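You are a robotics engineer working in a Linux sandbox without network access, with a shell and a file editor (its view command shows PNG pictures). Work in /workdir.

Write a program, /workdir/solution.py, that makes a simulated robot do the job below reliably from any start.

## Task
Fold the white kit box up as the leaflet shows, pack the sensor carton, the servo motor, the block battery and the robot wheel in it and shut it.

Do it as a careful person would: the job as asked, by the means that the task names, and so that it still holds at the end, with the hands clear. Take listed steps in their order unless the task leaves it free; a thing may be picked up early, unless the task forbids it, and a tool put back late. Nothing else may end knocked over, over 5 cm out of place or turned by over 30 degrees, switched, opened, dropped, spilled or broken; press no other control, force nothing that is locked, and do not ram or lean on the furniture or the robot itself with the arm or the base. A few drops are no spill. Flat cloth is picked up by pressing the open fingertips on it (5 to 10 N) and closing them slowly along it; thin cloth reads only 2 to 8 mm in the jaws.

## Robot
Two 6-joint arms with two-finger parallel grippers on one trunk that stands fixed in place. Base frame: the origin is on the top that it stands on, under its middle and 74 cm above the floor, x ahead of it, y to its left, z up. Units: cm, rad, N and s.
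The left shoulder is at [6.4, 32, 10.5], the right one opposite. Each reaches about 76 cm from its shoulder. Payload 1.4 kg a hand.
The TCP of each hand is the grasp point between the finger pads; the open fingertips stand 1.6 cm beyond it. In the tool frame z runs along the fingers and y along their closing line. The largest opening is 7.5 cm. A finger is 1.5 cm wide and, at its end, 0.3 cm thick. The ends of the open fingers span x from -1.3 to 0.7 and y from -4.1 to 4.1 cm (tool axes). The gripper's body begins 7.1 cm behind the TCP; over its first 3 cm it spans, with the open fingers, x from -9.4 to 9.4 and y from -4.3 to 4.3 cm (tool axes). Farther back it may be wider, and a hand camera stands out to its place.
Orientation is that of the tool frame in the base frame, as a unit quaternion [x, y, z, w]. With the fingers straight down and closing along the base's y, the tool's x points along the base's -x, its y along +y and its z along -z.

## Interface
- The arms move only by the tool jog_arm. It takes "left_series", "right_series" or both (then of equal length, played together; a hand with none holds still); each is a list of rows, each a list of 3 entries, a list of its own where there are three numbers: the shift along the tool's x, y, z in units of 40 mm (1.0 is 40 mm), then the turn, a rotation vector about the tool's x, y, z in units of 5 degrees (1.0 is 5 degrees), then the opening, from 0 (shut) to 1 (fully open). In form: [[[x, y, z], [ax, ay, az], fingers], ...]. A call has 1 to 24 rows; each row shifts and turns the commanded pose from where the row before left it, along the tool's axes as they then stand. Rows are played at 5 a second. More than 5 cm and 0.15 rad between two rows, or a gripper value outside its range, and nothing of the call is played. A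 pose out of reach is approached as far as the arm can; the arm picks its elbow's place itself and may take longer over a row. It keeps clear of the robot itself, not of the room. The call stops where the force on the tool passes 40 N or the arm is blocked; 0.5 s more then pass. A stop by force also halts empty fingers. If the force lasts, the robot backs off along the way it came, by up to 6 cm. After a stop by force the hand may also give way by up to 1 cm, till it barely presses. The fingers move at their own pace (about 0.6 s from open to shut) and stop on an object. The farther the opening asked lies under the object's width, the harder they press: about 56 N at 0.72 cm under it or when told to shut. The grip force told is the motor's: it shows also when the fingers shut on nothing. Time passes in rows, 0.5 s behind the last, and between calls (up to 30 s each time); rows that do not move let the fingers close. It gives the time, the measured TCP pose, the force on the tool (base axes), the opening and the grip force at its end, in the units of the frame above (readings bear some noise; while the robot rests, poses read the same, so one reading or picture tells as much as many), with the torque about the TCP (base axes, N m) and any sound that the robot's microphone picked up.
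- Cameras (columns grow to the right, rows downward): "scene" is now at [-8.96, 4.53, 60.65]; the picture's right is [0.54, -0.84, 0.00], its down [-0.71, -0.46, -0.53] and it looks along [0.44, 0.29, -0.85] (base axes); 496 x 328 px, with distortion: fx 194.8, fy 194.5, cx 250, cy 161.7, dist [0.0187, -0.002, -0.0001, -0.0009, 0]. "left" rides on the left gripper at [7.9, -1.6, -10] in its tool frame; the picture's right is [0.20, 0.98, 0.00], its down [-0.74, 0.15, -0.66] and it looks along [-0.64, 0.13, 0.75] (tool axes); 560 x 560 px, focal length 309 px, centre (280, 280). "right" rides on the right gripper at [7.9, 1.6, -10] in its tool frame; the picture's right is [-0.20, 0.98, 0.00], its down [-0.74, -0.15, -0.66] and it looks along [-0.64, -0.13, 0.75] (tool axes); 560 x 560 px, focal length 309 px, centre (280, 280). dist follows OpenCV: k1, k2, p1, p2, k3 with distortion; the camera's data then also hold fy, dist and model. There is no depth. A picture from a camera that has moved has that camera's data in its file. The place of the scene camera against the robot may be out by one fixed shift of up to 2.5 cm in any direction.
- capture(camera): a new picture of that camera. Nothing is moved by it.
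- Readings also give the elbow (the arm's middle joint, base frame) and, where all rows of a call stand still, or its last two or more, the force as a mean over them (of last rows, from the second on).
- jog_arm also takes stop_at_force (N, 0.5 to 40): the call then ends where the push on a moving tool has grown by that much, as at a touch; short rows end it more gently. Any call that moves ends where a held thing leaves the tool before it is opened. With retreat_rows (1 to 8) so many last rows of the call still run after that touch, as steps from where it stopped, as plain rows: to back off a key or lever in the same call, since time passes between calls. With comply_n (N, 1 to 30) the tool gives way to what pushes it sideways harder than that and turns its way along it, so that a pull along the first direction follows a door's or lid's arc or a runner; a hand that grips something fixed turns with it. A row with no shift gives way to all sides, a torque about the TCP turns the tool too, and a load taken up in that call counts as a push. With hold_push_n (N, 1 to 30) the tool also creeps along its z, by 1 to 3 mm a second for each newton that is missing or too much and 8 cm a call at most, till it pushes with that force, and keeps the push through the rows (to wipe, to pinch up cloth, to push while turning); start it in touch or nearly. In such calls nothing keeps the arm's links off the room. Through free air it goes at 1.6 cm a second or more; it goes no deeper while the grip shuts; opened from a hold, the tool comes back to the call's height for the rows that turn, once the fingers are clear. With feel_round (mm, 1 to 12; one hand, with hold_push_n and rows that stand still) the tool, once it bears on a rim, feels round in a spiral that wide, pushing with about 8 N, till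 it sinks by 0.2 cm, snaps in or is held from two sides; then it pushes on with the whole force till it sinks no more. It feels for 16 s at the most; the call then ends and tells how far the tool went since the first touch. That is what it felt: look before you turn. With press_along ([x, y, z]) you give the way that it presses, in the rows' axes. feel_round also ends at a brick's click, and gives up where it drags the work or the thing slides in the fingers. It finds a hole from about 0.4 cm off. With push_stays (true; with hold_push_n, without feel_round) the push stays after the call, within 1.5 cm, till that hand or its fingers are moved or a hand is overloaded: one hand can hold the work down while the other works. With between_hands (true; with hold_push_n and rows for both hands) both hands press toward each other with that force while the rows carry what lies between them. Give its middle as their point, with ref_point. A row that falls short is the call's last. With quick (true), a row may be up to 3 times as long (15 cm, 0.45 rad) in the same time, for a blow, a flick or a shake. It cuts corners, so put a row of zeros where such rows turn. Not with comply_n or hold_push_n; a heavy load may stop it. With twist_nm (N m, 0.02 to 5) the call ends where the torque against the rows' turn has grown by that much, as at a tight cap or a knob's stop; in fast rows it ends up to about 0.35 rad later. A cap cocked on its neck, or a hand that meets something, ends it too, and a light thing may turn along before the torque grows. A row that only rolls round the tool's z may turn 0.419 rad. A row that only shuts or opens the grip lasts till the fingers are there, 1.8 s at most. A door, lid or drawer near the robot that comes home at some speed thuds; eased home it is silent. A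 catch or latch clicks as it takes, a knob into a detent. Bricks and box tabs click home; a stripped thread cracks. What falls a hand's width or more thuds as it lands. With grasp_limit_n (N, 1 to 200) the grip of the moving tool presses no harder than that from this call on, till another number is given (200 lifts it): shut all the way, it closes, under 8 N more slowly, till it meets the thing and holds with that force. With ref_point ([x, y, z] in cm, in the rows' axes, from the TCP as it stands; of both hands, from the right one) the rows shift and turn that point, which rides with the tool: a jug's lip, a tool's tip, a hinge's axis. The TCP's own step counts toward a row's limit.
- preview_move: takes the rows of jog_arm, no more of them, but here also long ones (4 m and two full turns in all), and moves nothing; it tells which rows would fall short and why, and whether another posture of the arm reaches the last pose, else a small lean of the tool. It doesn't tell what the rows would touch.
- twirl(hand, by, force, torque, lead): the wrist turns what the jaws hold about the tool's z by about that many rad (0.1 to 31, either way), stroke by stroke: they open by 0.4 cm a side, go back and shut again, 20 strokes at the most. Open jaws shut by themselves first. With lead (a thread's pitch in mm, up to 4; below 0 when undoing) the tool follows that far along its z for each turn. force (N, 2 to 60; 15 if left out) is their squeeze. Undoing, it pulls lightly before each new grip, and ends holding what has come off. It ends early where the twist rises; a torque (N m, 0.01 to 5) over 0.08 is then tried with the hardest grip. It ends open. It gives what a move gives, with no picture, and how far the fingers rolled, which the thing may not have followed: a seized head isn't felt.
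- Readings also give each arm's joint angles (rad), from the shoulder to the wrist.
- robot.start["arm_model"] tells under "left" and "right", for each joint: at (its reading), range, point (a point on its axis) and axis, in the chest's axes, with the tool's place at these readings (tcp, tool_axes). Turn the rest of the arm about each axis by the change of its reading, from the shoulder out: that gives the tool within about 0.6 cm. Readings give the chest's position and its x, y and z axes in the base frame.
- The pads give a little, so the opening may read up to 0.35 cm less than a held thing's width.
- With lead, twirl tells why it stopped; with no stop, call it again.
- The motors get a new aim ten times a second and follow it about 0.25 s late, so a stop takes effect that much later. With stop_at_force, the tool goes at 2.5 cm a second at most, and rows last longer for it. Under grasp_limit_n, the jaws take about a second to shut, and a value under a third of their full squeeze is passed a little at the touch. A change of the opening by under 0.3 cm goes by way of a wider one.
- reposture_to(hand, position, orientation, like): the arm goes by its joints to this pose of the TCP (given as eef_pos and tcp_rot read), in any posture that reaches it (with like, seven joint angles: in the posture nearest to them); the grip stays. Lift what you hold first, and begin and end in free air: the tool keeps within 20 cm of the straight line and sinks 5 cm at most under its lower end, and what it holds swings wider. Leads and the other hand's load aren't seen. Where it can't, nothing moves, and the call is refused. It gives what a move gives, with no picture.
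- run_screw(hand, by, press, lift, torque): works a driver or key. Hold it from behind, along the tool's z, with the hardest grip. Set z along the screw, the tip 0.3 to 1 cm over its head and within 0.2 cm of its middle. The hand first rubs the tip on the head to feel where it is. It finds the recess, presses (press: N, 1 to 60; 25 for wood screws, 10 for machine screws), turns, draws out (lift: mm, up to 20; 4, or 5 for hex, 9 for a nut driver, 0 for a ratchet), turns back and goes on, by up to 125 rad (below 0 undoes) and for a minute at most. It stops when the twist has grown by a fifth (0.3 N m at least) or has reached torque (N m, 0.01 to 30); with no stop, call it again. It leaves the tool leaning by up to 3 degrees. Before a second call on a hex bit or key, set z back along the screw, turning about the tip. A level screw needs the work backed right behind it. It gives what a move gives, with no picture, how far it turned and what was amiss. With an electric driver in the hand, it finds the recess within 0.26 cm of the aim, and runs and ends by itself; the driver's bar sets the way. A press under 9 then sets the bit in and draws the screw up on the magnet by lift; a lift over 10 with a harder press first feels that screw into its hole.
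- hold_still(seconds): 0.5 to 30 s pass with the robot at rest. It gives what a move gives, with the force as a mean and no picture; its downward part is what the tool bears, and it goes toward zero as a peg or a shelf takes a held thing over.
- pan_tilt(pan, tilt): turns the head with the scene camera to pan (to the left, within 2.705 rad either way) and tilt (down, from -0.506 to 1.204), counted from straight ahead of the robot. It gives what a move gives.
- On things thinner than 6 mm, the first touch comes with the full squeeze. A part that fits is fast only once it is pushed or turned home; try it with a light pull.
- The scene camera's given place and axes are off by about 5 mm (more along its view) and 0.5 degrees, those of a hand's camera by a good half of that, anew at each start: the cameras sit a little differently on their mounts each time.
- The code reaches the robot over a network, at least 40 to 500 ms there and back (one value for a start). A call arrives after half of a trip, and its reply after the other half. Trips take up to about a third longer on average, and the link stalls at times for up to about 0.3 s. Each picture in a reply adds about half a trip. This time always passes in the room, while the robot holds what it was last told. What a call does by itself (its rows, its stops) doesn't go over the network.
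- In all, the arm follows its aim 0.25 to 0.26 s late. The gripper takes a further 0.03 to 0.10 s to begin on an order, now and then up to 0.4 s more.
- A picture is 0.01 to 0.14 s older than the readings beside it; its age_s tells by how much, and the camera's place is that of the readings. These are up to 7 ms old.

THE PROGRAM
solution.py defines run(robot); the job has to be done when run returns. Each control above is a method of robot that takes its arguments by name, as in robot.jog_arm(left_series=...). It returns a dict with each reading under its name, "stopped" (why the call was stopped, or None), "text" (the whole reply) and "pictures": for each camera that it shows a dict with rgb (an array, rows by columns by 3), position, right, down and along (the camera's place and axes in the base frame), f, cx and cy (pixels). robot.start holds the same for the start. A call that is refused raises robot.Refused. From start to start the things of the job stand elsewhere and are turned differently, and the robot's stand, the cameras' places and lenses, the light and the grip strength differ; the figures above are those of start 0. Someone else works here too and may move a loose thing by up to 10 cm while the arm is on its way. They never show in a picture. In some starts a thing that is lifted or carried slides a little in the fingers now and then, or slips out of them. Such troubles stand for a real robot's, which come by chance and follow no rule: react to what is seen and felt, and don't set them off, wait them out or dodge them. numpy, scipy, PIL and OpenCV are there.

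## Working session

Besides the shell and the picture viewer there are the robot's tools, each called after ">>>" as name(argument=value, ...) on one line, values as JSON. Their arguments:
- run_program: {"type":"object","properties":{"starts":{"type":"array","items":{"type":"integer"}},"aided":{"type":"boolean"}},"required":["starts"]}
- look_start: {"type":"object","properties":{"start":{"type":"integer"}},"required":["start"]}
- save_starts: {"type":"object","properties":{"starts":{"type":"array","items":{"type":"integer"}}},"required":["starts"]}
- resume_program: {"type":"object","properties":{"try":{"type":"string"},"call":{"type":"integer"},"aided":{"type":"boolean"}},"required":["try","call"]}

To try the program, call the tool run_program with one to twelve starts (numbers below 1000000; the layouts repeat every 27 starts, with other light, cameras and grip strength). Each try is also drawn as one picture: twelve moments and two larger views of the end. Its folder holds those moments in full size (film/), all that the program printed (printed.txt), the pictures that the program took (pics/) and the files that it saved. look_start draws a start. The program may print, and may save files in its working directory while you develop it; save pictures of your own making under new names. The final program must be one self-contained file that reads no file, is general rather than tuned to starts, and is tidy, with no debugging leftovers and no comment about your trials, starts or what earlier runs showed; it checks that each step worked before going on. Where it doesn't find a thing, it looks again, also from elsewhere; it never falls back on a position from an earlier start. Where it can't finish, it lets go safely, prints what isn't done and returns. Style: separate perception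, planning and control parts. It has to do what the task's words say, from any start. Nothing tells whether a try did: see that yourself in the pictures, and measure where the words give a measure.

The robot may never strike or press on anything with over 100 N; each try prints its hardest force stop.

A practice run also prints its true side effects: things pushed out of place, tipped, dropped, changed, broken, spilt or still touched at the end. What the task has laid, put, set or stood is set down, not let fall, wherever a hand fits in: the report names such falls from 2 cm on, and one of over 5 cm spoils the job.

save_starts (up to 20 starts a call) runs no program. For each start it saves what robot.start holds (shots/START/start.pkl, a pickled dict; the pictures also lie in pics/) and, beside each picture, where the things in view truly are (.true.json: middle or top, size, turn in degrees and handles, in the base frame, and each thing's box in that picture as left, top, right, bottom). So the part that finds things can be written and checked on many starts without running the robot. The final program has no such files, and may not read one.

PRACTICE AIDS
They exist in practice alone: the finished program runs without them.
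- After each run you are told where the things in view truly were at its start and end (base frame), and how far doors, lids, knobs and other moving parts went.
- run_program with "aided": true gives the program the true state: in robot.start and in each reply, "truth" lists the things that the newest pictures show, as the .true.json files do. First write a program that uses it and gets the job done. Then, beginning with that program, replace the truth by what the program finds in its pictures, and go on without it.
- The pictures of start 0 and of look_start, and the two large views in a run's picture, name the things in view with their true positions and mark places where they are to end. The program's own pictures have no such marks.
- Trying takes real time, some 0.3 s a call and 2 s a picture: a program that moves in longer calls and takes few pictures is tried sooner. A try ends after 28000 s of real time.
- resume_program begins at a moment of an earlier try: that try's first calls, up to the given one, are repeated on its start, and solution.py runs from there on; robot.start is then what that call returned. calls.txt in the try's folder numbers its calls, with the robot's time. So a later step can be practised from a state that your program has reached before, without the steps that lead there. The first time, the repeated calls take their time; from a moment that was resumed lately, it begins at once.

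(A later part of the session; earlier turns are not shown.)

>>> run_program(starts=[6,33,60,87,114], aided=true)

```text
start 6: the program crashed; ended at 664 s after 310 calls; force stops 4, the hardest at 43 N; side effects: none; picture: runs/038_start6/film.png
truly, at the start (base frame, cm): white kit box middle [25.6, -11.7, 0.2], turned 101.0 degrees; sensor carton middle [29.9, 18.9, 1.3], turned -109.0 degrees; white kit box inside top [25.5, -11.7, 0.3], turned 101.0 degrees; servo motor middle [21.8, 22.3, 1.4], turned -118.0 degrees; block battery middle [25.2, 30.4, 1.3], turned -107.0 degrees; robot wheel middle [33.1, 27.1, 1.3], turned -113.0 degrees; white kit box left front ear middle [36.8, -20.2, 0.2], turned to -0.0 degrees (shut 90.0, open 0.0); kit tray middle [27.5, 24.6, 0.6], turned -113.0 degrees; white kit box left side middle [27.7, -22.0, 0.2], turned to -0.0 degrees (shut 90.0, open 0.0); white kit box front wall middle [34.5, -9.9, 0.2], turned to -0.0 degrees (shut 90.0, open 0.0); white kit box wall top middle [37.1, -9.4, 0.2], turned to -0.0 degrees (shut 90.0, open 0.0); white kit box inner wall middle [39.7, -8.9, 0.2], turned to 0.0 degrees (shut 90.0, open 0.0); white kit box left back ear middle [18.9, -23.8, 0.2], turned to 0.0 degrees (shut 90.0, open 0.0); white kit box back wall middle [16.8, -13.5, 0.2], turned to -0.0 degrees (shut 90.0, open 0.0); white kit box right front ear middle [32.6, 0.4, 0.2], turned to -0.0 degrees (shut 90.0, open 0.0); white kit box left lid wing middle [10.1, -24.5, 0.2], turned to 0.0 degrees (shut 90.0, open 0.0)
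truly, at the end (base frame, cm): white kit box middle [27.3, -6.8, 0.2], turned 169.0 degrees; sensor carton middle [29.9, 18.9, 1.3], turned -109.0 degrees; white kit box inside top [27.2, -7.0, 0.3], turned 169.0 degrees; servo motor middle [21.8, 22.3, 1.4], turned -118.0 degrees; white kit box wall top middle [28.5, -0.6, 4.8], turned to 92.9 degrees (shut 90.0, open 0.0); white kit box left front ear middle [33.7, -1.6, 2.5], turned to 89.6 degrees (shut 90.0, open 0.0); white kit box front wall middle [28.6, -0.2, 2.5], turned to 89.4 degrees (shut 90.0, open 0.0); white kit box inner wall middle [28.5, -0.9, 2.5], turned to 86.2 degrees (shut 90.0, open 0.0); white kit box right front ear middle [23.4, 0.5, 2.5], turned to 89.6 degrees (shut 90.0, open 0.0); white kit box left side middle [35.3, -8.4, 2.5], turned to 89.7 degrees (shut 90.0, open 0.0); white kit box right side middle [19.3, -5.2, 2.5], turned to 89.7 degrees (shut 90.0, open 0.0); white kit box left back ear middle [31.4, -14.3, 2.5], turned to 84.3 degrees (shut 90.0, open 0.0); white kit box right back ear middle [20.6, -12.1, 2.5], turned to 86.0 degrees (shut 90.0, open 0.0); white kit box back wall middle [25.5, -15.6, 0.2], turned to -0.1 degrees (shut 90.0, open 0.0); white kit box left lid wing middle [33.0, -26.1, 0.2], turned to 0.6 degrees (shut 90.0, open 0.0); white kit box lid flap middle [22.2, -31.8, 0.2], turned to 0.2 degrees (shut 90.0, open 0.0)
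truly, parts that move: white kit box left front ear turns from 90 (shut) to 0 (open) degrees: -0 at the start, -14.5 to 172 on the way, 89.6 at the end; white kit box left side turns from 90 (shut) to 0 (open) degrees: -0 at the start, -0 to 141.4 on the way, 89.7 at the end; white kit box front wall turns from 90 (shut) to 0 (open) degrees: -0 at the start, -0.1 to 91.1 on the way, 89.4 at the end; white kit box wall top turns from 90 (shut) to 0 (open) degrees: -0 at the start, -0.1 to 95.9 on the way, 92.9 at the end; white kit box inner wall turns from 90 (shut) to 0 (open) degrees: 0 at the start, -0.4 to 123.6 on the way, 86.2 at the end; white kit box left back ear turns from 90 (shut) to 0 (open) degrees: 0 at the start, -14.5 to 166.8 on the way, 84.3 at the end; white kit box back wall turns from 90 (shut) to 0 (open) degrees: -0 at the start, -1.4 to 1.7 on the way, -0.1 at the end; white kit box right front ear turns from 90 (shut) to 0 (open) degrees: -0 at the start, -11 to 172 on the way, 89.6 at the end
hand, stops, grip_limit)
                                                              ~~~~~~~~~~^^^^^^^^^^^^^^^^^^^^^^^^^^^^^^^
  File "solution.py", line 1481, in follow
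    self.arms.follow({hand: self.on_box(stops)}, grip_limit)
    ~~~~~~~~~~~~~~~~^^^^^^^^^^^^^^^^^^^^^^^^^^^^^^^^^^^^^^^^
  File "solution.py", line 1361, in follow
    self.play({hand: self.aims_for(hand, stops) for hand, stops in paths.items()}, grip_limit)
    ~~~~~~~~~^^^^^^^^^^^^^^^^^^^^^^^^^^^^^^^^^^^^^^^^^^^^^^^^^^^^^^^^^^^^^^^^^^^^^^^^^^^^^^^^^
  File "solution.py", line 1411, in play
    raise Blocked(trouble)
<run_path>.Blocked: left hand out of reach, approached as far as the arm can

During handling of the above exception, another exception occurred:

Traceback (most recent call last):
  File "solution.py", line 1761, in run
    try: main(Dev(rec))
         ~~~~^^^^^^^^^^
  File "solution.py", line 1870, in main
    for g in GROUPS: group(d,g)
                     ~~~~~^^^^^
  File "solution.py", line 1813, in group
    d.make_room(T); do(d,steps.pop(0))
                    ~~^^^^^^^^^^^^^^^^
  File "solution.py", line 1802, in do
    print('BLOCKED',str(e)[:70]); hand=d.choice[1]; h=d.here(hand); h=h.but(opening=max(h.opening,2) if k!='lift' else 7.5); d.follow(hand,[h,h,h.shifted(2*Z),h.shifted(5*Z)],200)
                                                                                                                             ~~~~~~~~^^^^^^^^^^^^^^^^^^^^^^^^^^^^^^^^^^^^^^^^^^^^^^
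  File "solution.py", line 1721, in follow
    if not self.STEP or len(stops) < 14 or grip_limit: return Job.follow(self, hand, stops, grip_limit)
                                                              ~~~~~~~~~~^^^^^^^^^^^^^^^^^^^^^^^^^^^^^^^
  File "solution.py", line 1481, in follow
    self.arms.follow({hand: self.on_box(stops)}, grip_limit)
    ~~~~~~~~~~~~~~~~^^^^^^^^^^^^^^^^^^^^^^^^^^^^^^^^^^^^^^^^
  File "solution.py", line 1361, in follow
    self.play({hand: self.aims_for(hand, stops) for hand, stops in paths.items()}, grip_limit)
    ~~~~~~~~~^^^^^^^^^^^^^^^^^^^^^^^^^^^^^^^^^^^^^^^^^^^^^^^^^^^^^^^^^^^^^^^^^^^^^^^^^^^^^^^^^
  File "solution.py", line 1411, in play
    raise Blocked(trouble)
<run_path>.Blocked: left hand out of reach, approached as far as the arm can

start 33: the program crashed; ended at 824 s after 354 calls; force stops 2, the hardest at 40 N; side effects: none; picture: runs/038_start33/film.png
truly, at the start (base frame, cm): white kit box middle [25.6, -11.7, 0.2], turned 101.0 degrees; sensor carton middle [29.9, 18.9, 1.3], turned -109.0 degrees; white kit box inside top [25.5, -11.7, 0.3], turned 101.0 degrees; servo motor middle [21.8, 22.3, 1.4], turned -118.0 degrees; block battery middle [25.2, 30.4, 1.3], turned -107.0 degrees; robot wheel middle [33.1, 27.1, 1.3], turned -113.0 degrees; white kit box left front ear middle [36.8, -20.2, 0.2], turned to -0.0 degrees (shut 90.0, open 0.0); kit tray middle [27.5, 24.6, 0.6], turned -113.0 degrees; white kit box left side middle [27.7, -22.0, 0.2], turned to -0.0 degrees (shut 90.0, open 0.0); white kit box front wall middle [34.5, -9.9, 0.2], turned to -0.0 degrees (shut 90.0, open 0.0); white kit box wall top middle [37.1, -9.4, 0.2], turned to -0.0 degrees (shut 90.0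, open 0.0); white kit box inner wall middle [39.7, -8.9, 0.2], turned to 0.0 degrees (shut 90.0, open 0.0); white kit box left back ear middle [18.9, -23.8, 0.2], turned to 0.0 degrees (shut 90.0, open 0.0); white kit box back wall middle [16.8, -13.5, 0.2], turned to -0.0 degrees (shut 90.0, open 0.0); white kit box right front ear middle [32.6, 0.4, 0.2], turned to -0.0 degrees (shut 90.0, open 0.0); white kit box left lid wing middle [10.1, -24.5, 0.2], turned to 0.0 degrees (shut 90.0, open 0.0)
truly, at the end (base frame, cm): white kit box middle [32.2, -21.6, 0.2], turned 31.0 degrees; white kit box inside top [32.1, -21.4, 0.3], turned 31.0 degrees; block battery middle [25.2, 30.4, 1.3], turned -107.0 degrees; robot wheel middle [33.1, 27.1, 1.3], turned -113.0 degrees; white kit box left lid wing middle [14.9, -11.2, 0.2], turned to 0.8 degrees (shut 90.0, open 0.0); white kit box lid middle [23.1, -6.6, 0.2], turned to 0.0 degrees (shut 90.0, open 0.0); white kit box lid flap middle [19.0, 0.3, 0.2], turned to 0.3 degrees (shut 90.0, open 0.0); white kit box left back ear middle [24.1, -19.0, 2.6], turned to 88.8 degrees (shut 90.0, open 0.0); white kit box back wall middle [27.5, -13.8, 0.2], turned to -0.1 degrees (shut 90.0, open 0.0); white kit box wall top middle [35.4, -27.0, 5.0], turned to 73.0 degrees (shut 90.0, open 0.0); white kit box right lid wing middle [29.2, -2.6, 1.9], turned to 103.3 degrees (shut 90.0, open 0.0); white kit box left side middle [25.1, -25.8, 2.5], turned to 88.7 degrees (shut 90.0, open 0.0); white kit box inner wall middle [35.2, -26.7, 2.7], turned to 105.8 degrees (shut 90.0, open 0.0); white kit box front wall middle [35.6, -27.3, 2.5], turned to 89.7 degrees (shut 90.0, open 0.0); white kit box right back ear middle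 [33.6, -13.3, 2.6], turned to 89.0 degrees (shut 90.0, open 0.0); white kit box right side middle [39.2, -17.4, 2.5], turned to 88.6 degrees (shut 90.0, open 0.0)
truly, parts that move: white kit box left front ear turns from 90 (shut) to 0 (open) degrees: -0 at the start, -10.4 to 172 on the way, 89.6 at the end; white kit box left side turns from 90 (shut) to 0 (open) degrees: -0 at the start, -0 to 139.5 on the way, 88.7 at the end; white kit box front wall turns from 90 (shut) to 0 (open) degrees: -0 at the start, -0.2 to 91 on the way, 89.7 at the end; white kit box wall top turns from 90 (shut) to 0 (open) degrees: -0 at the start, -0 to 80.2 on the way, 73 at the end; white kit box inner wall turns from 90 (shut) to 0 (open) degrees: 0 at the start, 0 to 124 on the way, 105.8 at the end; white kit box left back ear turns from 90 (shut) to 0 (open) degrees: 0 at the start, -10.4 to 172 on the way, 88.8 at the end; white kit box back wall turns from 90 (shut) to 0 (open) degrees: -0 at the start, -0.9 to 3.2 on the way, -0.1 at the end; white kit box right front ear turns from 90 (shut) to 0 (open) degrees: -0 at the start, -4.5 to 172 on the way, 89.6 at the end
0.  0. -4.] w0.00 
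step    t718 [-19.    4.4   0.2] F[ 1.  0. -6.] w0.00 
bent    t718 [-19.    4.4   0.2] F[ 1.  0. -6.] w0.00 
held    t731 [-19.    4.4   0.2] F[ 1.  0. -6.] w0.00 
  look l True (154, 243) W+99~12(10)
left    t737 [-17.3   9.2  15.7] F[-1.  1.  4.] w0.00 
ready   t748 [2.4 l 0 28 -15] hold [-13.5   0. ] lean 15 
step    t750 [-19.2  10.5   1.9] F[-2. -6.  1.] w0.00 W+=36 box [31.5, -21.6, 0.2] 31.0 t0
step    t752 [-18.8   6.7   3.1] F[ 0. -4. -0.] w0.00 W+=110
step    t754 [-18.9   4.7   0.8] F[-0. -1. -5.] w0.00 W+=169
step    t755 [-18.9   4.7   0.6] F[ 1. -1. -8.] w0.00 W+=172
bent    t755 [-18.9   4.7   0.6] F[ 1. -1. -8.] w0.00 
held    t768 [-18.9   4.7   0.6] F[ 1. -1. -8.] w0.00 
  look l True (242, 286) W+106~1(103)
left    t774 [-17.    9.7  16.7] F[0. 1. 0.] w0.00 W+=103
== lift W-
  press 22 7
BLOCKED stopped in row 3 (right hand): the force on the tool passed its limit 
rec     t780 [-17.6   9.3  21.5] F[-0.  1.  0.] w7.43  box [32.4, -21.5, 0.2] 31.0 t0
  press 25 5
ready   t795 [1.4 l -1 0 -1.6]  box [32.3, -21.6, 0.2] 31.0 t0
  ! left hand out of reach, approached as far as the arm can row 5 (row 5: the arm would meet the robot's body; short by 0.8 cm and 0.0 rad)
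BLOCKED left hand out of reach, approached as far as the arm can
rec     t798 [-20.4  -9.3   2.1] F[-0.  1. 15.] w7.47 
  press 25 7
ready   t806 [1.4 l -1 0 0] 
BLOCKED stopped in row 10 (left hand): the arm was blocked (hand on something 
rec     t810 [-19.5  -8.5   3.8] F[-0.  1.  9.] w7.47  box [32.3, -21.5, 0.2] 31.0 t0
  press 25 5
ready   t818 [1.4 l -1 0 0] 
BLOCKED stopped in row 1 (left hand): the force on the tool passed its limit a
rec     t824 [-18.5  -8.6   4.6] F[-0.  0.  4.] w7.27  box [32.2, -21.6, 0.2] 31.0 t0
Traceback (most recent call last):
  File "solution.py", line 1761, in run
    try: main(Dev(rec))
         ~~~~^^^^^^^^^^
  File "solution.py", line 1870, in main
    for g in GROUPS: group(d,g)
                     ~~~~~^^^^^
  File "solution.py", line 1813, in group
    d.make_room(T); do(d,steps.pop(0))
                    ~~^^^^^^^^^^^^^^^^
  File "solution.py", line 1806, in do
    else: d.mark('fail'); raise Failed(str(step))
                          ^^^^^^^^^^^^^^^^^^^^^^^
<run_path>.Failed: ('lift', ('wing', -1))

start 60: the program crashed; ended at 944 s after 386 calls; force stops 3, the hardest at 47 N; side effects: kit box lid is still touched; picture: runs/038_start60/film.png
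truly, at the start (base frame, cm): white kit box middle [25.6, -11.7, 0.2], turned 101.0 degrees; sensor carton middle [29.9, 18.9, 1.3], turned -109.0 degrees; white kit box inside top [25.5, -11.7, 0.3], turned 101.0 degrees; servo motor middle [21.8, 22.3, 1.4], turned -118.0 degrees; block battery middle [25.2, 30.4, 1.3], turned -107.0 degrees; robot wheel middle [33.1, 27.1, 1.3], turned -113.0 degrees; white kit box left front ear middle [36.8, -20.2, 0.2], turned to -0.0 degrees (shut 90.0, open 0.0); kit tray middle [27.5, 24.6, 0.6], turned -113.0 degrees; white kit box left side middle [27.7, -22.0, 0.2], turned to -0.0 degrees (shut 90.0, open 0.0); white kit box front wall middle [34.5, -9.9, 0.2], turned to -0.0 degrees (shut 90.0, open 0.0); white kit box wall top middle [37.1, -9.4, 0.2], turned to -0.0 degrees (shut 90.0, open 0.0); white kit box inner wall middle [39.7, -8.9, 0.2], turned to 0.0 degrees (shut 90.0, open 0.0); white kit box left back ear middle [18.9, -23.8, 0.2], turned to 0.0 degrees (shut 90.0, open 0.0); white kit box back wall middle [16.8, -13.5, 0.2], turned to -0.0 degrees (shut 90.0, open 0.0); white kit box right front ear middle [32.6, 0.4, 0.2], turned to -0.0 degrees (shut 90.0, open 0.0); white kit box left lid wing middle [10.1, -24.5, 0.2], turned to 0.0 degrees (shut 90.0, open 0.0)
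truly, at the end (base frame, cm): white kit box middle [37.1, -17.4, 0.2], turned 33.0 degrees; sensor carton middle [29.9, 18.9, 1.3], turned -109.0 degrees; white kit box inside top [37.0, -17.3, 0.3], turned 33.0 degrees; servo motor middle [21.8, 22.3, 1.4], turned -118.0 degrees; block battery middle [25.2, 30.4, 1.3], turned -107.0 degrees; robot wheel middle [33.1, 27.1, 1.3], turned -113.0 degrees; white kit box lid flap middle [23.0, 3.9, 0.2], turned to 0.4 degrees (shut 90.0, open 0.0); white kit box lid middle [27.4, -2.8, 0.2], turned to 0.0 degrees (shut 90.0, open 0.0); white kit box left lid wing middle [19.4, -7.8, 0.5], turned to 9.9 degrees (shut 90.0, open 0.0); white kit box right lid wing middle [33.4, 1.4, 1.9], turned to 103.2 degrees (shut 90.0, open 0.0); white kit box back wall middle [32.1, -9.9, 0.2], turned to -0.0 degrees (shut 90.0, open 0.0); white kit box left back ear middle [28.9, -15.2, 2.6], turned to 88.6 degrees (shut 90.0, open 0.0); white kit box right back ear middle [38.2, -9.1, 2.6], turned to 89.3 degrees (shut 90.0, open 0.0); white kit box left side middle [30.3, -22.0, 2.5], turned to 88.7 degrees (shut 90.0, open 0.0); white kit box right side middle [43.9, -12.9, 2.5], turned to 88.7 degrees (shut 90.0, open 0.0); kit tray middle [27.5, 24.6, 0.6], turned -113.0 degrees
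truly, parts that move: white kit box left front ear turns from 90 (shut) to 0 (open) degrees: -0 at the start, -9.6 to 172 on the way, 89.6 at the end; white kit box left side turns from 90 (shut) to 0 (open) degrees: -0 at the start, -0 to 139.1 on the way, 88.7 at the end; white kit box front wall turns from 90 (shut) to 0 (open) degrees: -0 at the start, -0.3 to 92 on the way, 89.5 at the end; white kit box wall top turns from 90 (shut) to 0 (open) degrees: -0 at the start, -0 to 83.9 on the way, 80.8 at the end; white kit box inner wall turns from 90 (shut) to 0 (open) degrees: 0 at the start, 0 to 125.2 on the way, 98.2 at the end; white kit box left back ear turns from 90 (shut) to 0 (open) degrees: 0 at the start, -9.6 to 172 on the way, 88.6 at the end; white kit box back wall turns from 90 (shut) to 0 (open) degrees: -0 at the start, -1.7 to 1.4 on the way, -0 at the end; white kit box right front ear turns from 90 (shut) to 0 (open) degrees: -0 at the start, -5 to 172 on the way, 89.6 at the end
. -4.  7.] w2.01 
ready   t829 [2.1 r 45 15 -15] hold [-21.   0.] lean 30 
step    t831 [-20.8  -7.5   3.6] F[ 2. -4.  4.] w0.01  box [31.4, -21.1, 0.2] 25.0 t0
step    t833 [-20.1  -5.    3.7] F[ 0. -2.  1.] w0.01 
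step    t836 [-19.1  -5.9   0.2] F[-0.  1. -5.] w0.01 W-=5 box [31.4, -21.1, 0.3] 25.0 t1
step    t837 [-19.1  -5.9   0.1] F[-1.  2. -9.] w0.01 W-=2
bent    t837 [-19.1  -5.9   0.1] F[-1.  2. -9.] w0.01 
held    t850 [-19.1  -5.8   0.1] F[-1.  2. -9.] w0.01  box [31.5, -21.1, 0.2] 25.0 t1
  look r True (246, 307) W-64~1(9)
left    t857 [-13.7 -10.   15.6] F[ 1. -2.  5.] w0.01 W-=9 box [31.5, -21.1, 0.2] 25.0 t0
ready   t878 [1.4 r 45 5 -15] hold [-21.   0.] lean 30 
step    t881 [-18.9 -11.1   1.1] F[-1.  4.  5.] w0.01 W-=26 box [32.2, -20.7, 0.2] 26.0 t0
step    t883 [-18.5  -9.3   1.8] F[-1.  7.  1.] w0.01 W-=38 box [34.2, -19.7, 0.2] 28.0 t0
step    t885 [-18.   -7.9  -0. ] F[-1.  4. -5.] w0.01 W-=8 box [37.1, -17.4, 0.2] 33.0 t0
step    t886 [-18.   -7.9  -0.1] F[ -2.   5. -13.] w0.01 
bent    t886 [-18.   -7.9  -0.1] F[ -2.   5. -13.] w0.01 
held    t899 [-18.   -7.9  -0.1] F[ -2.   5. -13.] w0.01 
  look r False (43, 256) W-100~12(16)
left    t905 [-10.7  -5.6  12.1] F[ 0. -1.  3.] w0.01 WT=81 W-=16
  look r False (3, 68) 
ready   t917 [1.4 r 45 5 -15] hold [-21.   0.] lean 30 
step    t919 [-21.   -7.2   3.4] F[ 1. -3.  4.] w0.01 
step    t921 [-20.2  -4.3   3.7] F[ 0. -1.  2.] w0.01 
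step    t924 [-19.5  -5.3   0.4] F[ 0. -1. -2.] w0.01 W-=10
step    t925 [-19.5  -5.4   0.2] F[-0. -0. -5.] w0.01 W-=4
bent    t925 [-19.5  -5.4   0.2] F[-0. -0. -5.] w0.01 
held    t937 [-19.5  -5.4   0.2] F[-0. -0. -5.] w0.01 
  look r False (40, 251) W-100~12(10)
left    t944 [-14.9  -8.6  11.7] F[ 1. -1.  4.] w0.01 W-=10
Traceback (most recent call last):
  File "solution.py", line 1761, in run
    try: main(Dev(rec))
         ~~~~^^^^^^^^^^
  File "solution.py", line 1870, in main
    for g in GROUPS: group(d,g)
                     ~~~~~^^^^^
  File "solution.py", line 1813, in group
    d.make_room(T); do(d,steps.pop(0))
                    ~~^^^^^^^^^^^^^^^^
  File "solution.py", line 1806, in do
    else: d.mark('fail'); raise Failed(str(step))
                          ^^^^^^^^^^^^^^^^^^^^^^^
<run_path>.Failed: ('over', ('wing', -1))

start 87: the program crashed; ended at 799 s after 340 calls; force stops 1, the hardest at 40 N; side effects: kit box lid is still touched; picture: runs/038_start87/film.png
truly, at the start (base frame, cm): white kit box middle [25.6, -11.7, 0.2], turned 101.0 degrees; sensor carton middle [29.9, 18.9, 1.3], turned -109.0 degrees; white kit box inside top [25.5, -11.7, 0.3], turned 101.0 degrees; servo motor middle [21.8, 22.3, 1.4], turned -118.0 degrees; block battery middle [25.2, 30.4, 1.3], turned -107.0 degrees; robot wheel middle [33.1, 27.1, 1.3], turned -113.0 degrees; white kit box left front ear middle [36.8, -20.2, 0.2], turned to -0.0 degrees (shut 90.0, open 0.0); kit tray middle [27.5, 24.6, 0.6], turned -113.0 degrees; white kit box left side middle [27.7, -22.0, 0.2], turned to -0.0 degrees (shut 90.0, open 0.0); white kit box front wall middle [34.5, -9.9, 0.2], turned to -0.0 degrees (shut 90.0, open 0.0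); white kit box wall top middle [37.1, -9.4, 0.2], turned to -0.0 degrees (shut 90.0, open 0.0); white kit box inner wall middle [39.7, -8.9, 0.2], turned to 0.0 degrees (shut 90.0, open 0.0); white kit box left back ear middle [18.9, -23.8, 0.2], turned to 0.0 degrees (shut 90.0, open 0.0); white kit box back wall middle [16.8, -13.5, 0.2], turned to -0.0 degrees (shut 90.0, open 0.0); white kit box right front ear middle [32.6, 0.4, 0.2], turned to -0.0 degrees (shut 90.0, open 0.0); white kit box left lid wing middle [10.1, -24.5, 0.2], turned to 0.0 degrees (shut 90.0, open 0.0)
truly, at the end (base frame, cm): white kit box middle [31.1, -21.1, 0.2], turned 30.0 degrees; sensor carton middle [29.9, 18.9, 1.3], turned -109.0 degrees; white kit box inside top [31.0, -21.0, 0.3], turned 30.0 degrees; servo motor middle [21.8, 22.3, 1.4], turned -118.0 degrees; block battery middle [25.2, 30.4, 1.3], turned -107.0 degrees; robot wheel middle [33.1, 27.1, 1.3], turned -113.0 degrees; white kit box back wall middle [26.5, -13.4, 0.1], turned to -0.1 degrees (shut 90.0, open 0.0); white kit box lid middle [22.2, -6.0, 0.1], turned to 0.2 degrees (shut 90.0, open 0.0); white kit box left back ear middle [23.1, -18.4, 2.5], turned to 88.6 degrees (shut 90.0, open 0.0); white kit box left lid wing middle [13.9, -10.5, 0.2], turned to 0.4 degrees (shut 90.0, open 0.0); white kit box right back ear middle [32.6, -12.8, 2.5], turned to 88.3 degrees (shut 90.0, open 0.0); white kit box right lid wing middle [30.2, -1.0, 0.4], turned to 7.6 degrees (shut 90.0, open 0.0); white kit box lid flap middle [18.1, 0.9, 0.2], turned to 0.3 degrees (shut 90.0, open 0.0); white kit box left side middle [24.0, -25.3, 2.5], turned to 89.2 degrees (shut 90.0, open 0.0); white kit box right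 side middle [38.1, -17.0, 2.5], turned to 89.2 degrees (shut 90.0, open 0.0); white kit box inner wall middle [34.1, -26.3, 2.6], turned to 90.5 degrees (shut 90.0, open 0.0)
truly, parts that move: white kit box left front ear turns from 90 (shut) to 0 (open) degrees: -0 at the start, -8.9 to 172 on the way, 89.6 at the end; white kit box left side turns from 90 (shut) to 0 (open) degrees: -0 at the start, -0 to 138.8 on the way, 89.2 at the end; white kit box front wall turns from 90 (shut) to 0 (open) degrees: -0 at the start, -0.2 to 91.5 on the way, 89.4 at the end; white kit box wall top turns from 90 (shut) to 0 (open) degrees: -0 at the start, -0 to 92.1 on the way, 89 at the end; white kit box inner wall turns from 90 (shut) to 0 (open) degrees: 0 at the start, 0 to 123.7 on the way, 90.5 at the end; white kit box left back ear turns from 90 (shut) to 0 (open) degrees: 0 at the start, -8.9 to 172 on the way, 88.6 at the end; white kit box back wall turns from 90 (shut) to 0 (open) degrees: -0 at the start, -1.6 to 1.4 on the way, -0.1 at the end; white kit box right front ear turns from 90 (shut) to 0 (open) degrees: -0 at the start, -6.7 to 172 on the way, 89.6 at the end
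1   0.2] F[ 0.  1. -6.] w0.02 
held    t685 [-18.8   4.1   0.2] F[ 0.  1. -6.] w0.02  box [30.9, -21.2, 0.2] 30.0 t0
  look l True (202, 286) WT85~1(89) IW86~1(90) W+100~12(8)
left    t692 [-17.3  15.4  12.2] F[-5.  1.  1.] w0.02 
ready   t702 [2.4 l 0 28 -15] hold [-13.5   0. ] lean 15 W+=0
step    t704 [-20.3   6.9   1.7] F[-2.  3.  5.] w0.02 W+=8
step    t706 [-19.1   4.3   2.8] F[-2.  2.  2.] w0.02 
step    t708 [-18.8   4.    0.3] F[-1.  1. -2.] w0.02 
step    t709 [-18.7   4.1   0.2] F[ 0.  1. -6.] w0.02 
bent    t709 [-18.7   4.1   0.2] F[ 0.  1. -6.] w0.02 
held    t722 [-18.7   4.1   0.2] F[ 0.  1. -6.] w0.02 
  look l True (190, 268) W+100~12(8)
left    t728 [-12.3   8.8  12.2] F[-3.  1.  4.] w0.02 
ready   t737 [2.4 l 0 28 -15] hold [-13.5   0. ] lean 15 W+=0
step    t739 [-20.6   6.6   1.8] F[-2.  3.  4.] w0.02 W+=8 box [31.0, -21.2, 0.2] 30.0 t0
step    t741 [-19.    4.3   2.9] F[-2.  2.  2.] w0.02 
step    t743 [-18.7   4.    0.3] F[-1.  1. -2.] w0.02 
step    t744 [-18.7   4.1   0.2] F[ 0.  1. -6.] w0.02 
bent    t744 [-18.7   4.1   0.2] F[ 0.  1. -6.] w0.02 
held    t757 [-18.7   4.1   0.2] F[-0.  1. -6.] w0.02 
  look l True (163, 222) W+98~4(8)
left    t763 [-19.2   8.    9.3] F[-4.  3.  3.] w0.02 
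ready   t773 [2.4 l 0 28 -15] hold [-13.5   0. ] lean 15 W+=-0
step    t775 [-20.5   6.7   1.8] F[-2.  3.  4.] w0.02 W+=8
step    t777 [-18.9   4.2   2.8] F[-2.  3.  2.] w0.02 
step    t780 [-18.7   4.    0.3] F[-1.  1. -2.] w0.02 
step    t780 [-18.7   4.1   0.2] F[ 0.  1. -6.] w0.02 
bent    t780 [-18.7   4.1   0.2] F[ 0.  1. -6.] w0.02 
held    t793 [-18.7   4.1   0.2] F[ 0.  1. -6.] w0.02 
  look l True (211, 297) W+99~12(8)
left    t799 [-15.9   7.3  11.3] F[-2.  2.  4.] w0.02  box [31.1, -21.1, 0.2] 30.0 t0
Traceback (most recent call last):
  File "solution.py", line 1761, in run
    try: main(Dev(rec))
         ~~~~^^^^^^^^^^
  File "solution.py", line 1870, in main
    for g in GROUPS: group(d,g)
                     ~~~~~^^^^^
  File "solution.py", line 1813, in group
    d.make_room(T); do(d,steps.pop(0))
                    ~~^^^^^^^^^^^^^^^^
  File "solution.py", line 1806, in do
    else: d.mark('fail'); raise Failed(str(step))
                          ^^^^^^^^^^^^^^^^^^^^^^^
<run_path>.Failed: ('over', ('wing', 1))

start 114: the program crashed; ended at 885 s after 374 calls; force stops 1, the hardest at 45 N; side effects: kit box lid is still touched; picture: runs/038_start114/film.png
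truly, at the start (base frame, cm): white kit box middle [25.6, -11.7, 0.2], turned 101.0 degrees; sensor carton middle [29.9, 18.9, 1.3], turned -109.0 degrees; white kit box inside top [25.5, -11.7, 0.3], turned 101.0 degrees; servo motor middle [21.8, 22.3, 1.4], turned -118.0 degrees; block battery middle [25.2, 30.4, 1.3], turned -107.0 degrees; robot wheel middle [33.1, 27.1, 1.3], turned -113.0 degrees; white kit box left front ear middle [36.8, -20.2, 0.2], turned to -0.0 degrees (shut 90.0, open 0.0); kit tray middle [27.5, 24.6, 0.6], turned -113.0 degrees; white kit box left side middle [27.7, -22.0, 0.2], turned to -0.0 degrees (shut 90.0, open 0.0); white kit box front wall middle [34.5, -9.9, 0.2], turned to -0.0 degrees (shut 90.0, open 0.0); white kit box wall top middle [37.1, -9.4, 0.2], turned to -0.0 degrees (shut 90.0, open 0.0); white kit box inner wall middle [39.7, -8.9, 0.2], turned to 0.0 degrees (shut 90.0, open 0.0); white kit box left back ear middle [18.9, -23.8, 0.2], turned to 0.0 degrees (shut 90.0, open 0.0); white kit box back wall middle [16.8, -13.5, 0.2], turned to -0.0 degrees (shut 90.0, open 0.0); white kit box right front ear middle [32.6, 0.4, 0.2], turned to -0.0 degrees (shut 90.0, open 0.0); white kit box left lid wing middle [10.1, -24.5, 0.2], turned to 0.0 degrees (shut 90.0, open 0.0)
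truly, at the end (base frame, cm): white kit box middle [34.3, -20.2, 0.2], turned 23.0 degrees; sensor carton middle [29.9, 18.9, 1.3], turned -109.0 degrees; white kit box inside top [34.2, -20.0, 0.3], turned 23.0 degrees; servo motor middle [21.8, 22.3, 1.4], turned -118.0 degrees; white kit box lid middle [27.4, -4.0, 0.2], turned to 0.0 degrees (shut 90.0, open 0.0); white kit box right lid wing middle [34.0, -0.9, 1.9], turned to 103.2 degrees (shut 90.0, open 0.0); white kit box lid flap middle [24.3, 3.4, 0.2], turned to 0.5 degrees (shut 90.0, open 0.0); white kit box back wall middle [30.7, -11.9, 0.2], turned to -0.0 degrees (shut 90.0, open 0.0); white kit box left lid wing middle [18.7, -7.4, 0.6], turned to 15.7 degrees (shut 90.0, open 0.0); white kit box right back ear middle [36.9, -12.1, 2.5], turned to 88.4 degrees (shut 90.0, open 0.0); white kit box left back ear middle [26.7, -16.4, 2.5], turned to 88.1 degrees (shut 90.0, open 0.0); white kit box right side middle [41.8, -17.0, 2.5], turned to 89.1 degrees (shut 90.0, open 0.0); white kit box left side middle [26.7, -23.4, 2.5], turned to 89.6 degrees (shut 90.0, open 0.0); white kit box inner wall middle [36.6, -25.7, 2.6], turned to 91.1 degrees (shut 90.0, open 0.0); white kit box wall top middle [36.7, -26.0, 4.9], turned to 88.0 degrees (shut 90.0, open 0.0); white kit box front wall middle [36.9, -26.3, 2.5], turned to 89.4 degrees (shut 90.0, open 0.0)
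truly, parts that move: white kit box left front ear turns from 90 (shut) to 0 (open) degrees: -0 at the start, -8.5 to 172 on the way, 89.6 at the end; white kit box left side turns from 90 (shut) to 0 (open) degrees: -0 at the start, -0 to 138.6 on the way, 89.6 at the end; white kit box front wall turns from 90 (shut) to 0 (open) degrees: -0 at the start, -0.1 to 91.9 on the way, 89.4 at the end; white kit box wall top turns from 90 (shut) to 0 (open) degrees: -0 at the start, -0 to 91.8 on the way, 88 at the end; white kit box inner wall turns from 90 (shut) to 0 (open) degrees: 0 at the start, 0 to 124.5 on the way, 91.1 at the end; white kit box left back ear turns from 90 (shut) to 0 (open) degrees: 0 at the start, -8.4 to 172 on the way, 88.1 at the end; white kit box back wall turns from 90 (shut) to 0 (open) degrees: -0 at the start, -1.4 to 1 on the way, -0 at the end; white kit box right front ear turns from 90 (shut) to 0 (open) degrees: -0 at the start, -7.2 to 172 on the way, 89.6 at the end
9  -7.4   3.8] F[ 2. -4.  4.] w0.01  box [32.2, -21.0, 0.2] 26.0 t0
step    t778 [-20.3  -5.    3.9] F[ 0. -2.  1.] w0.01 
step    t780 [-19.2  -5.9   0.3] F[-1.  1. -6.] w0.01 W-=7
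step    t781 [-19.2  -5.9   0.2] F[ -1.   3. -10.] w0.01 W-=3 box [32.2, -21.0, 0.4] 26.0 t2
bent    t781 [-19.2  -5.9   0.2] F[ -1.   3. -10.] w0.01 
held    t794 [-19.2  -5.8   0.2] F[-1.  2. -9.] w0.01  box [32.2, -21.0, 0.4] 26.0 t1
  look r True (175, 247) W-69~1(9)
left    t801 [-9.  -7.9 11. ] F[ 2. -2.  6.] w0.01 W-=9 box [32.2, -21.0, 0.2] 26.0 t0
ready   t812 [2.1 r 45 15 -15] hold [-21.   0.] lean 30 
step    t814 [-21.   -7.6   3.7] F[ 2. -4.  4.] w0.01  box [32.6, -20.7, 0.2] 22.0 t0
step    t816 [-20.4  -5.    4.2] F[ 0. -1.  1.] w0.01 
step    t818 [-19.2  -5.8   0.5] F[-0. -0. -2.] w0.01 
step    t820 [-19.2  -5.9   0.2] F[ -1.   3. -10.] w0.01 W-=3 box [32.6, -20.7, 0.2] 22.0 t1
bent    t820 [-19.2  -5.9   0.2] F[ -1.   3. -10.] w0.01 
held    t832 [-19.2  -5.9   0.2] F[ -1.   3. -10.] w0.01  box [32.6, -20.7, 0.2] 22.0 t0
  look r True (238, 310) W-60~1(9)
left    t839 [-13.2 -12.1  15.2] F[ 1. -2.  5.] w0.01 W-=9
ready   t858 [1.9 r 0 15 -15] hold [-21.   0.] lean 30 
step    t860 [-17.9 -10.5   1.1] F[1. 4. 3.] w0.01 W-=23 box [34.1, -20.3, 0.2] 25.0 t0
step    t862 [-18.5  -9.3   2. ] F[-0.  9. -2.] w0.01 W-=38 box [34.2, -20.2, 0.2] 23.0 t0
step    t864 [-18.5  -9.9   0. ] F[-0.  9. -8.] w0.01 W-=8 box [34.3, -20.1, 0.2] 23.0 t0
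step    t866 [-18.4 -10.   -0. ] F[ -1.   9. -18.] w0.01 
bent    t866 [-18.4 -10.   -0. ] F[ -1.   9. -18.] w0.01 
held    t878 [-18.4  -9.9  -0. ] F[ -1.   9. -17.] w0.01 
  look r True (266, 332) W-53~1(16)
left    t885 [-15.5 -10.7  12.3] F[ 1. -2.  3.] w0.01 W-=16 box [34.3, -20.2, 0.2] 23.0 t0
Traceback (most recent call last):
  File "solution.py", line 1761, in run
    try: main(Dev(rec))
         ~~~~^^^^^^^^^^
  File "solution.py", line 1870, in main
    for g in GROUPS: group(d,g)
                     ~~~~~^^^^^
  File "solution.py", line 1813, in group
    d.make_room(T); do(d,steps.pop(0))
                    ~~^^^^^^^^^^^^^^^^
  File "solution.py", line 1806, in do
    else: d.mark('fail'); raise Failed(str(step))
                          ^^^^^^^^^^^^^^^^^^^^^^^
<run_path>.Failed: ('over', ('wing', -1))
```

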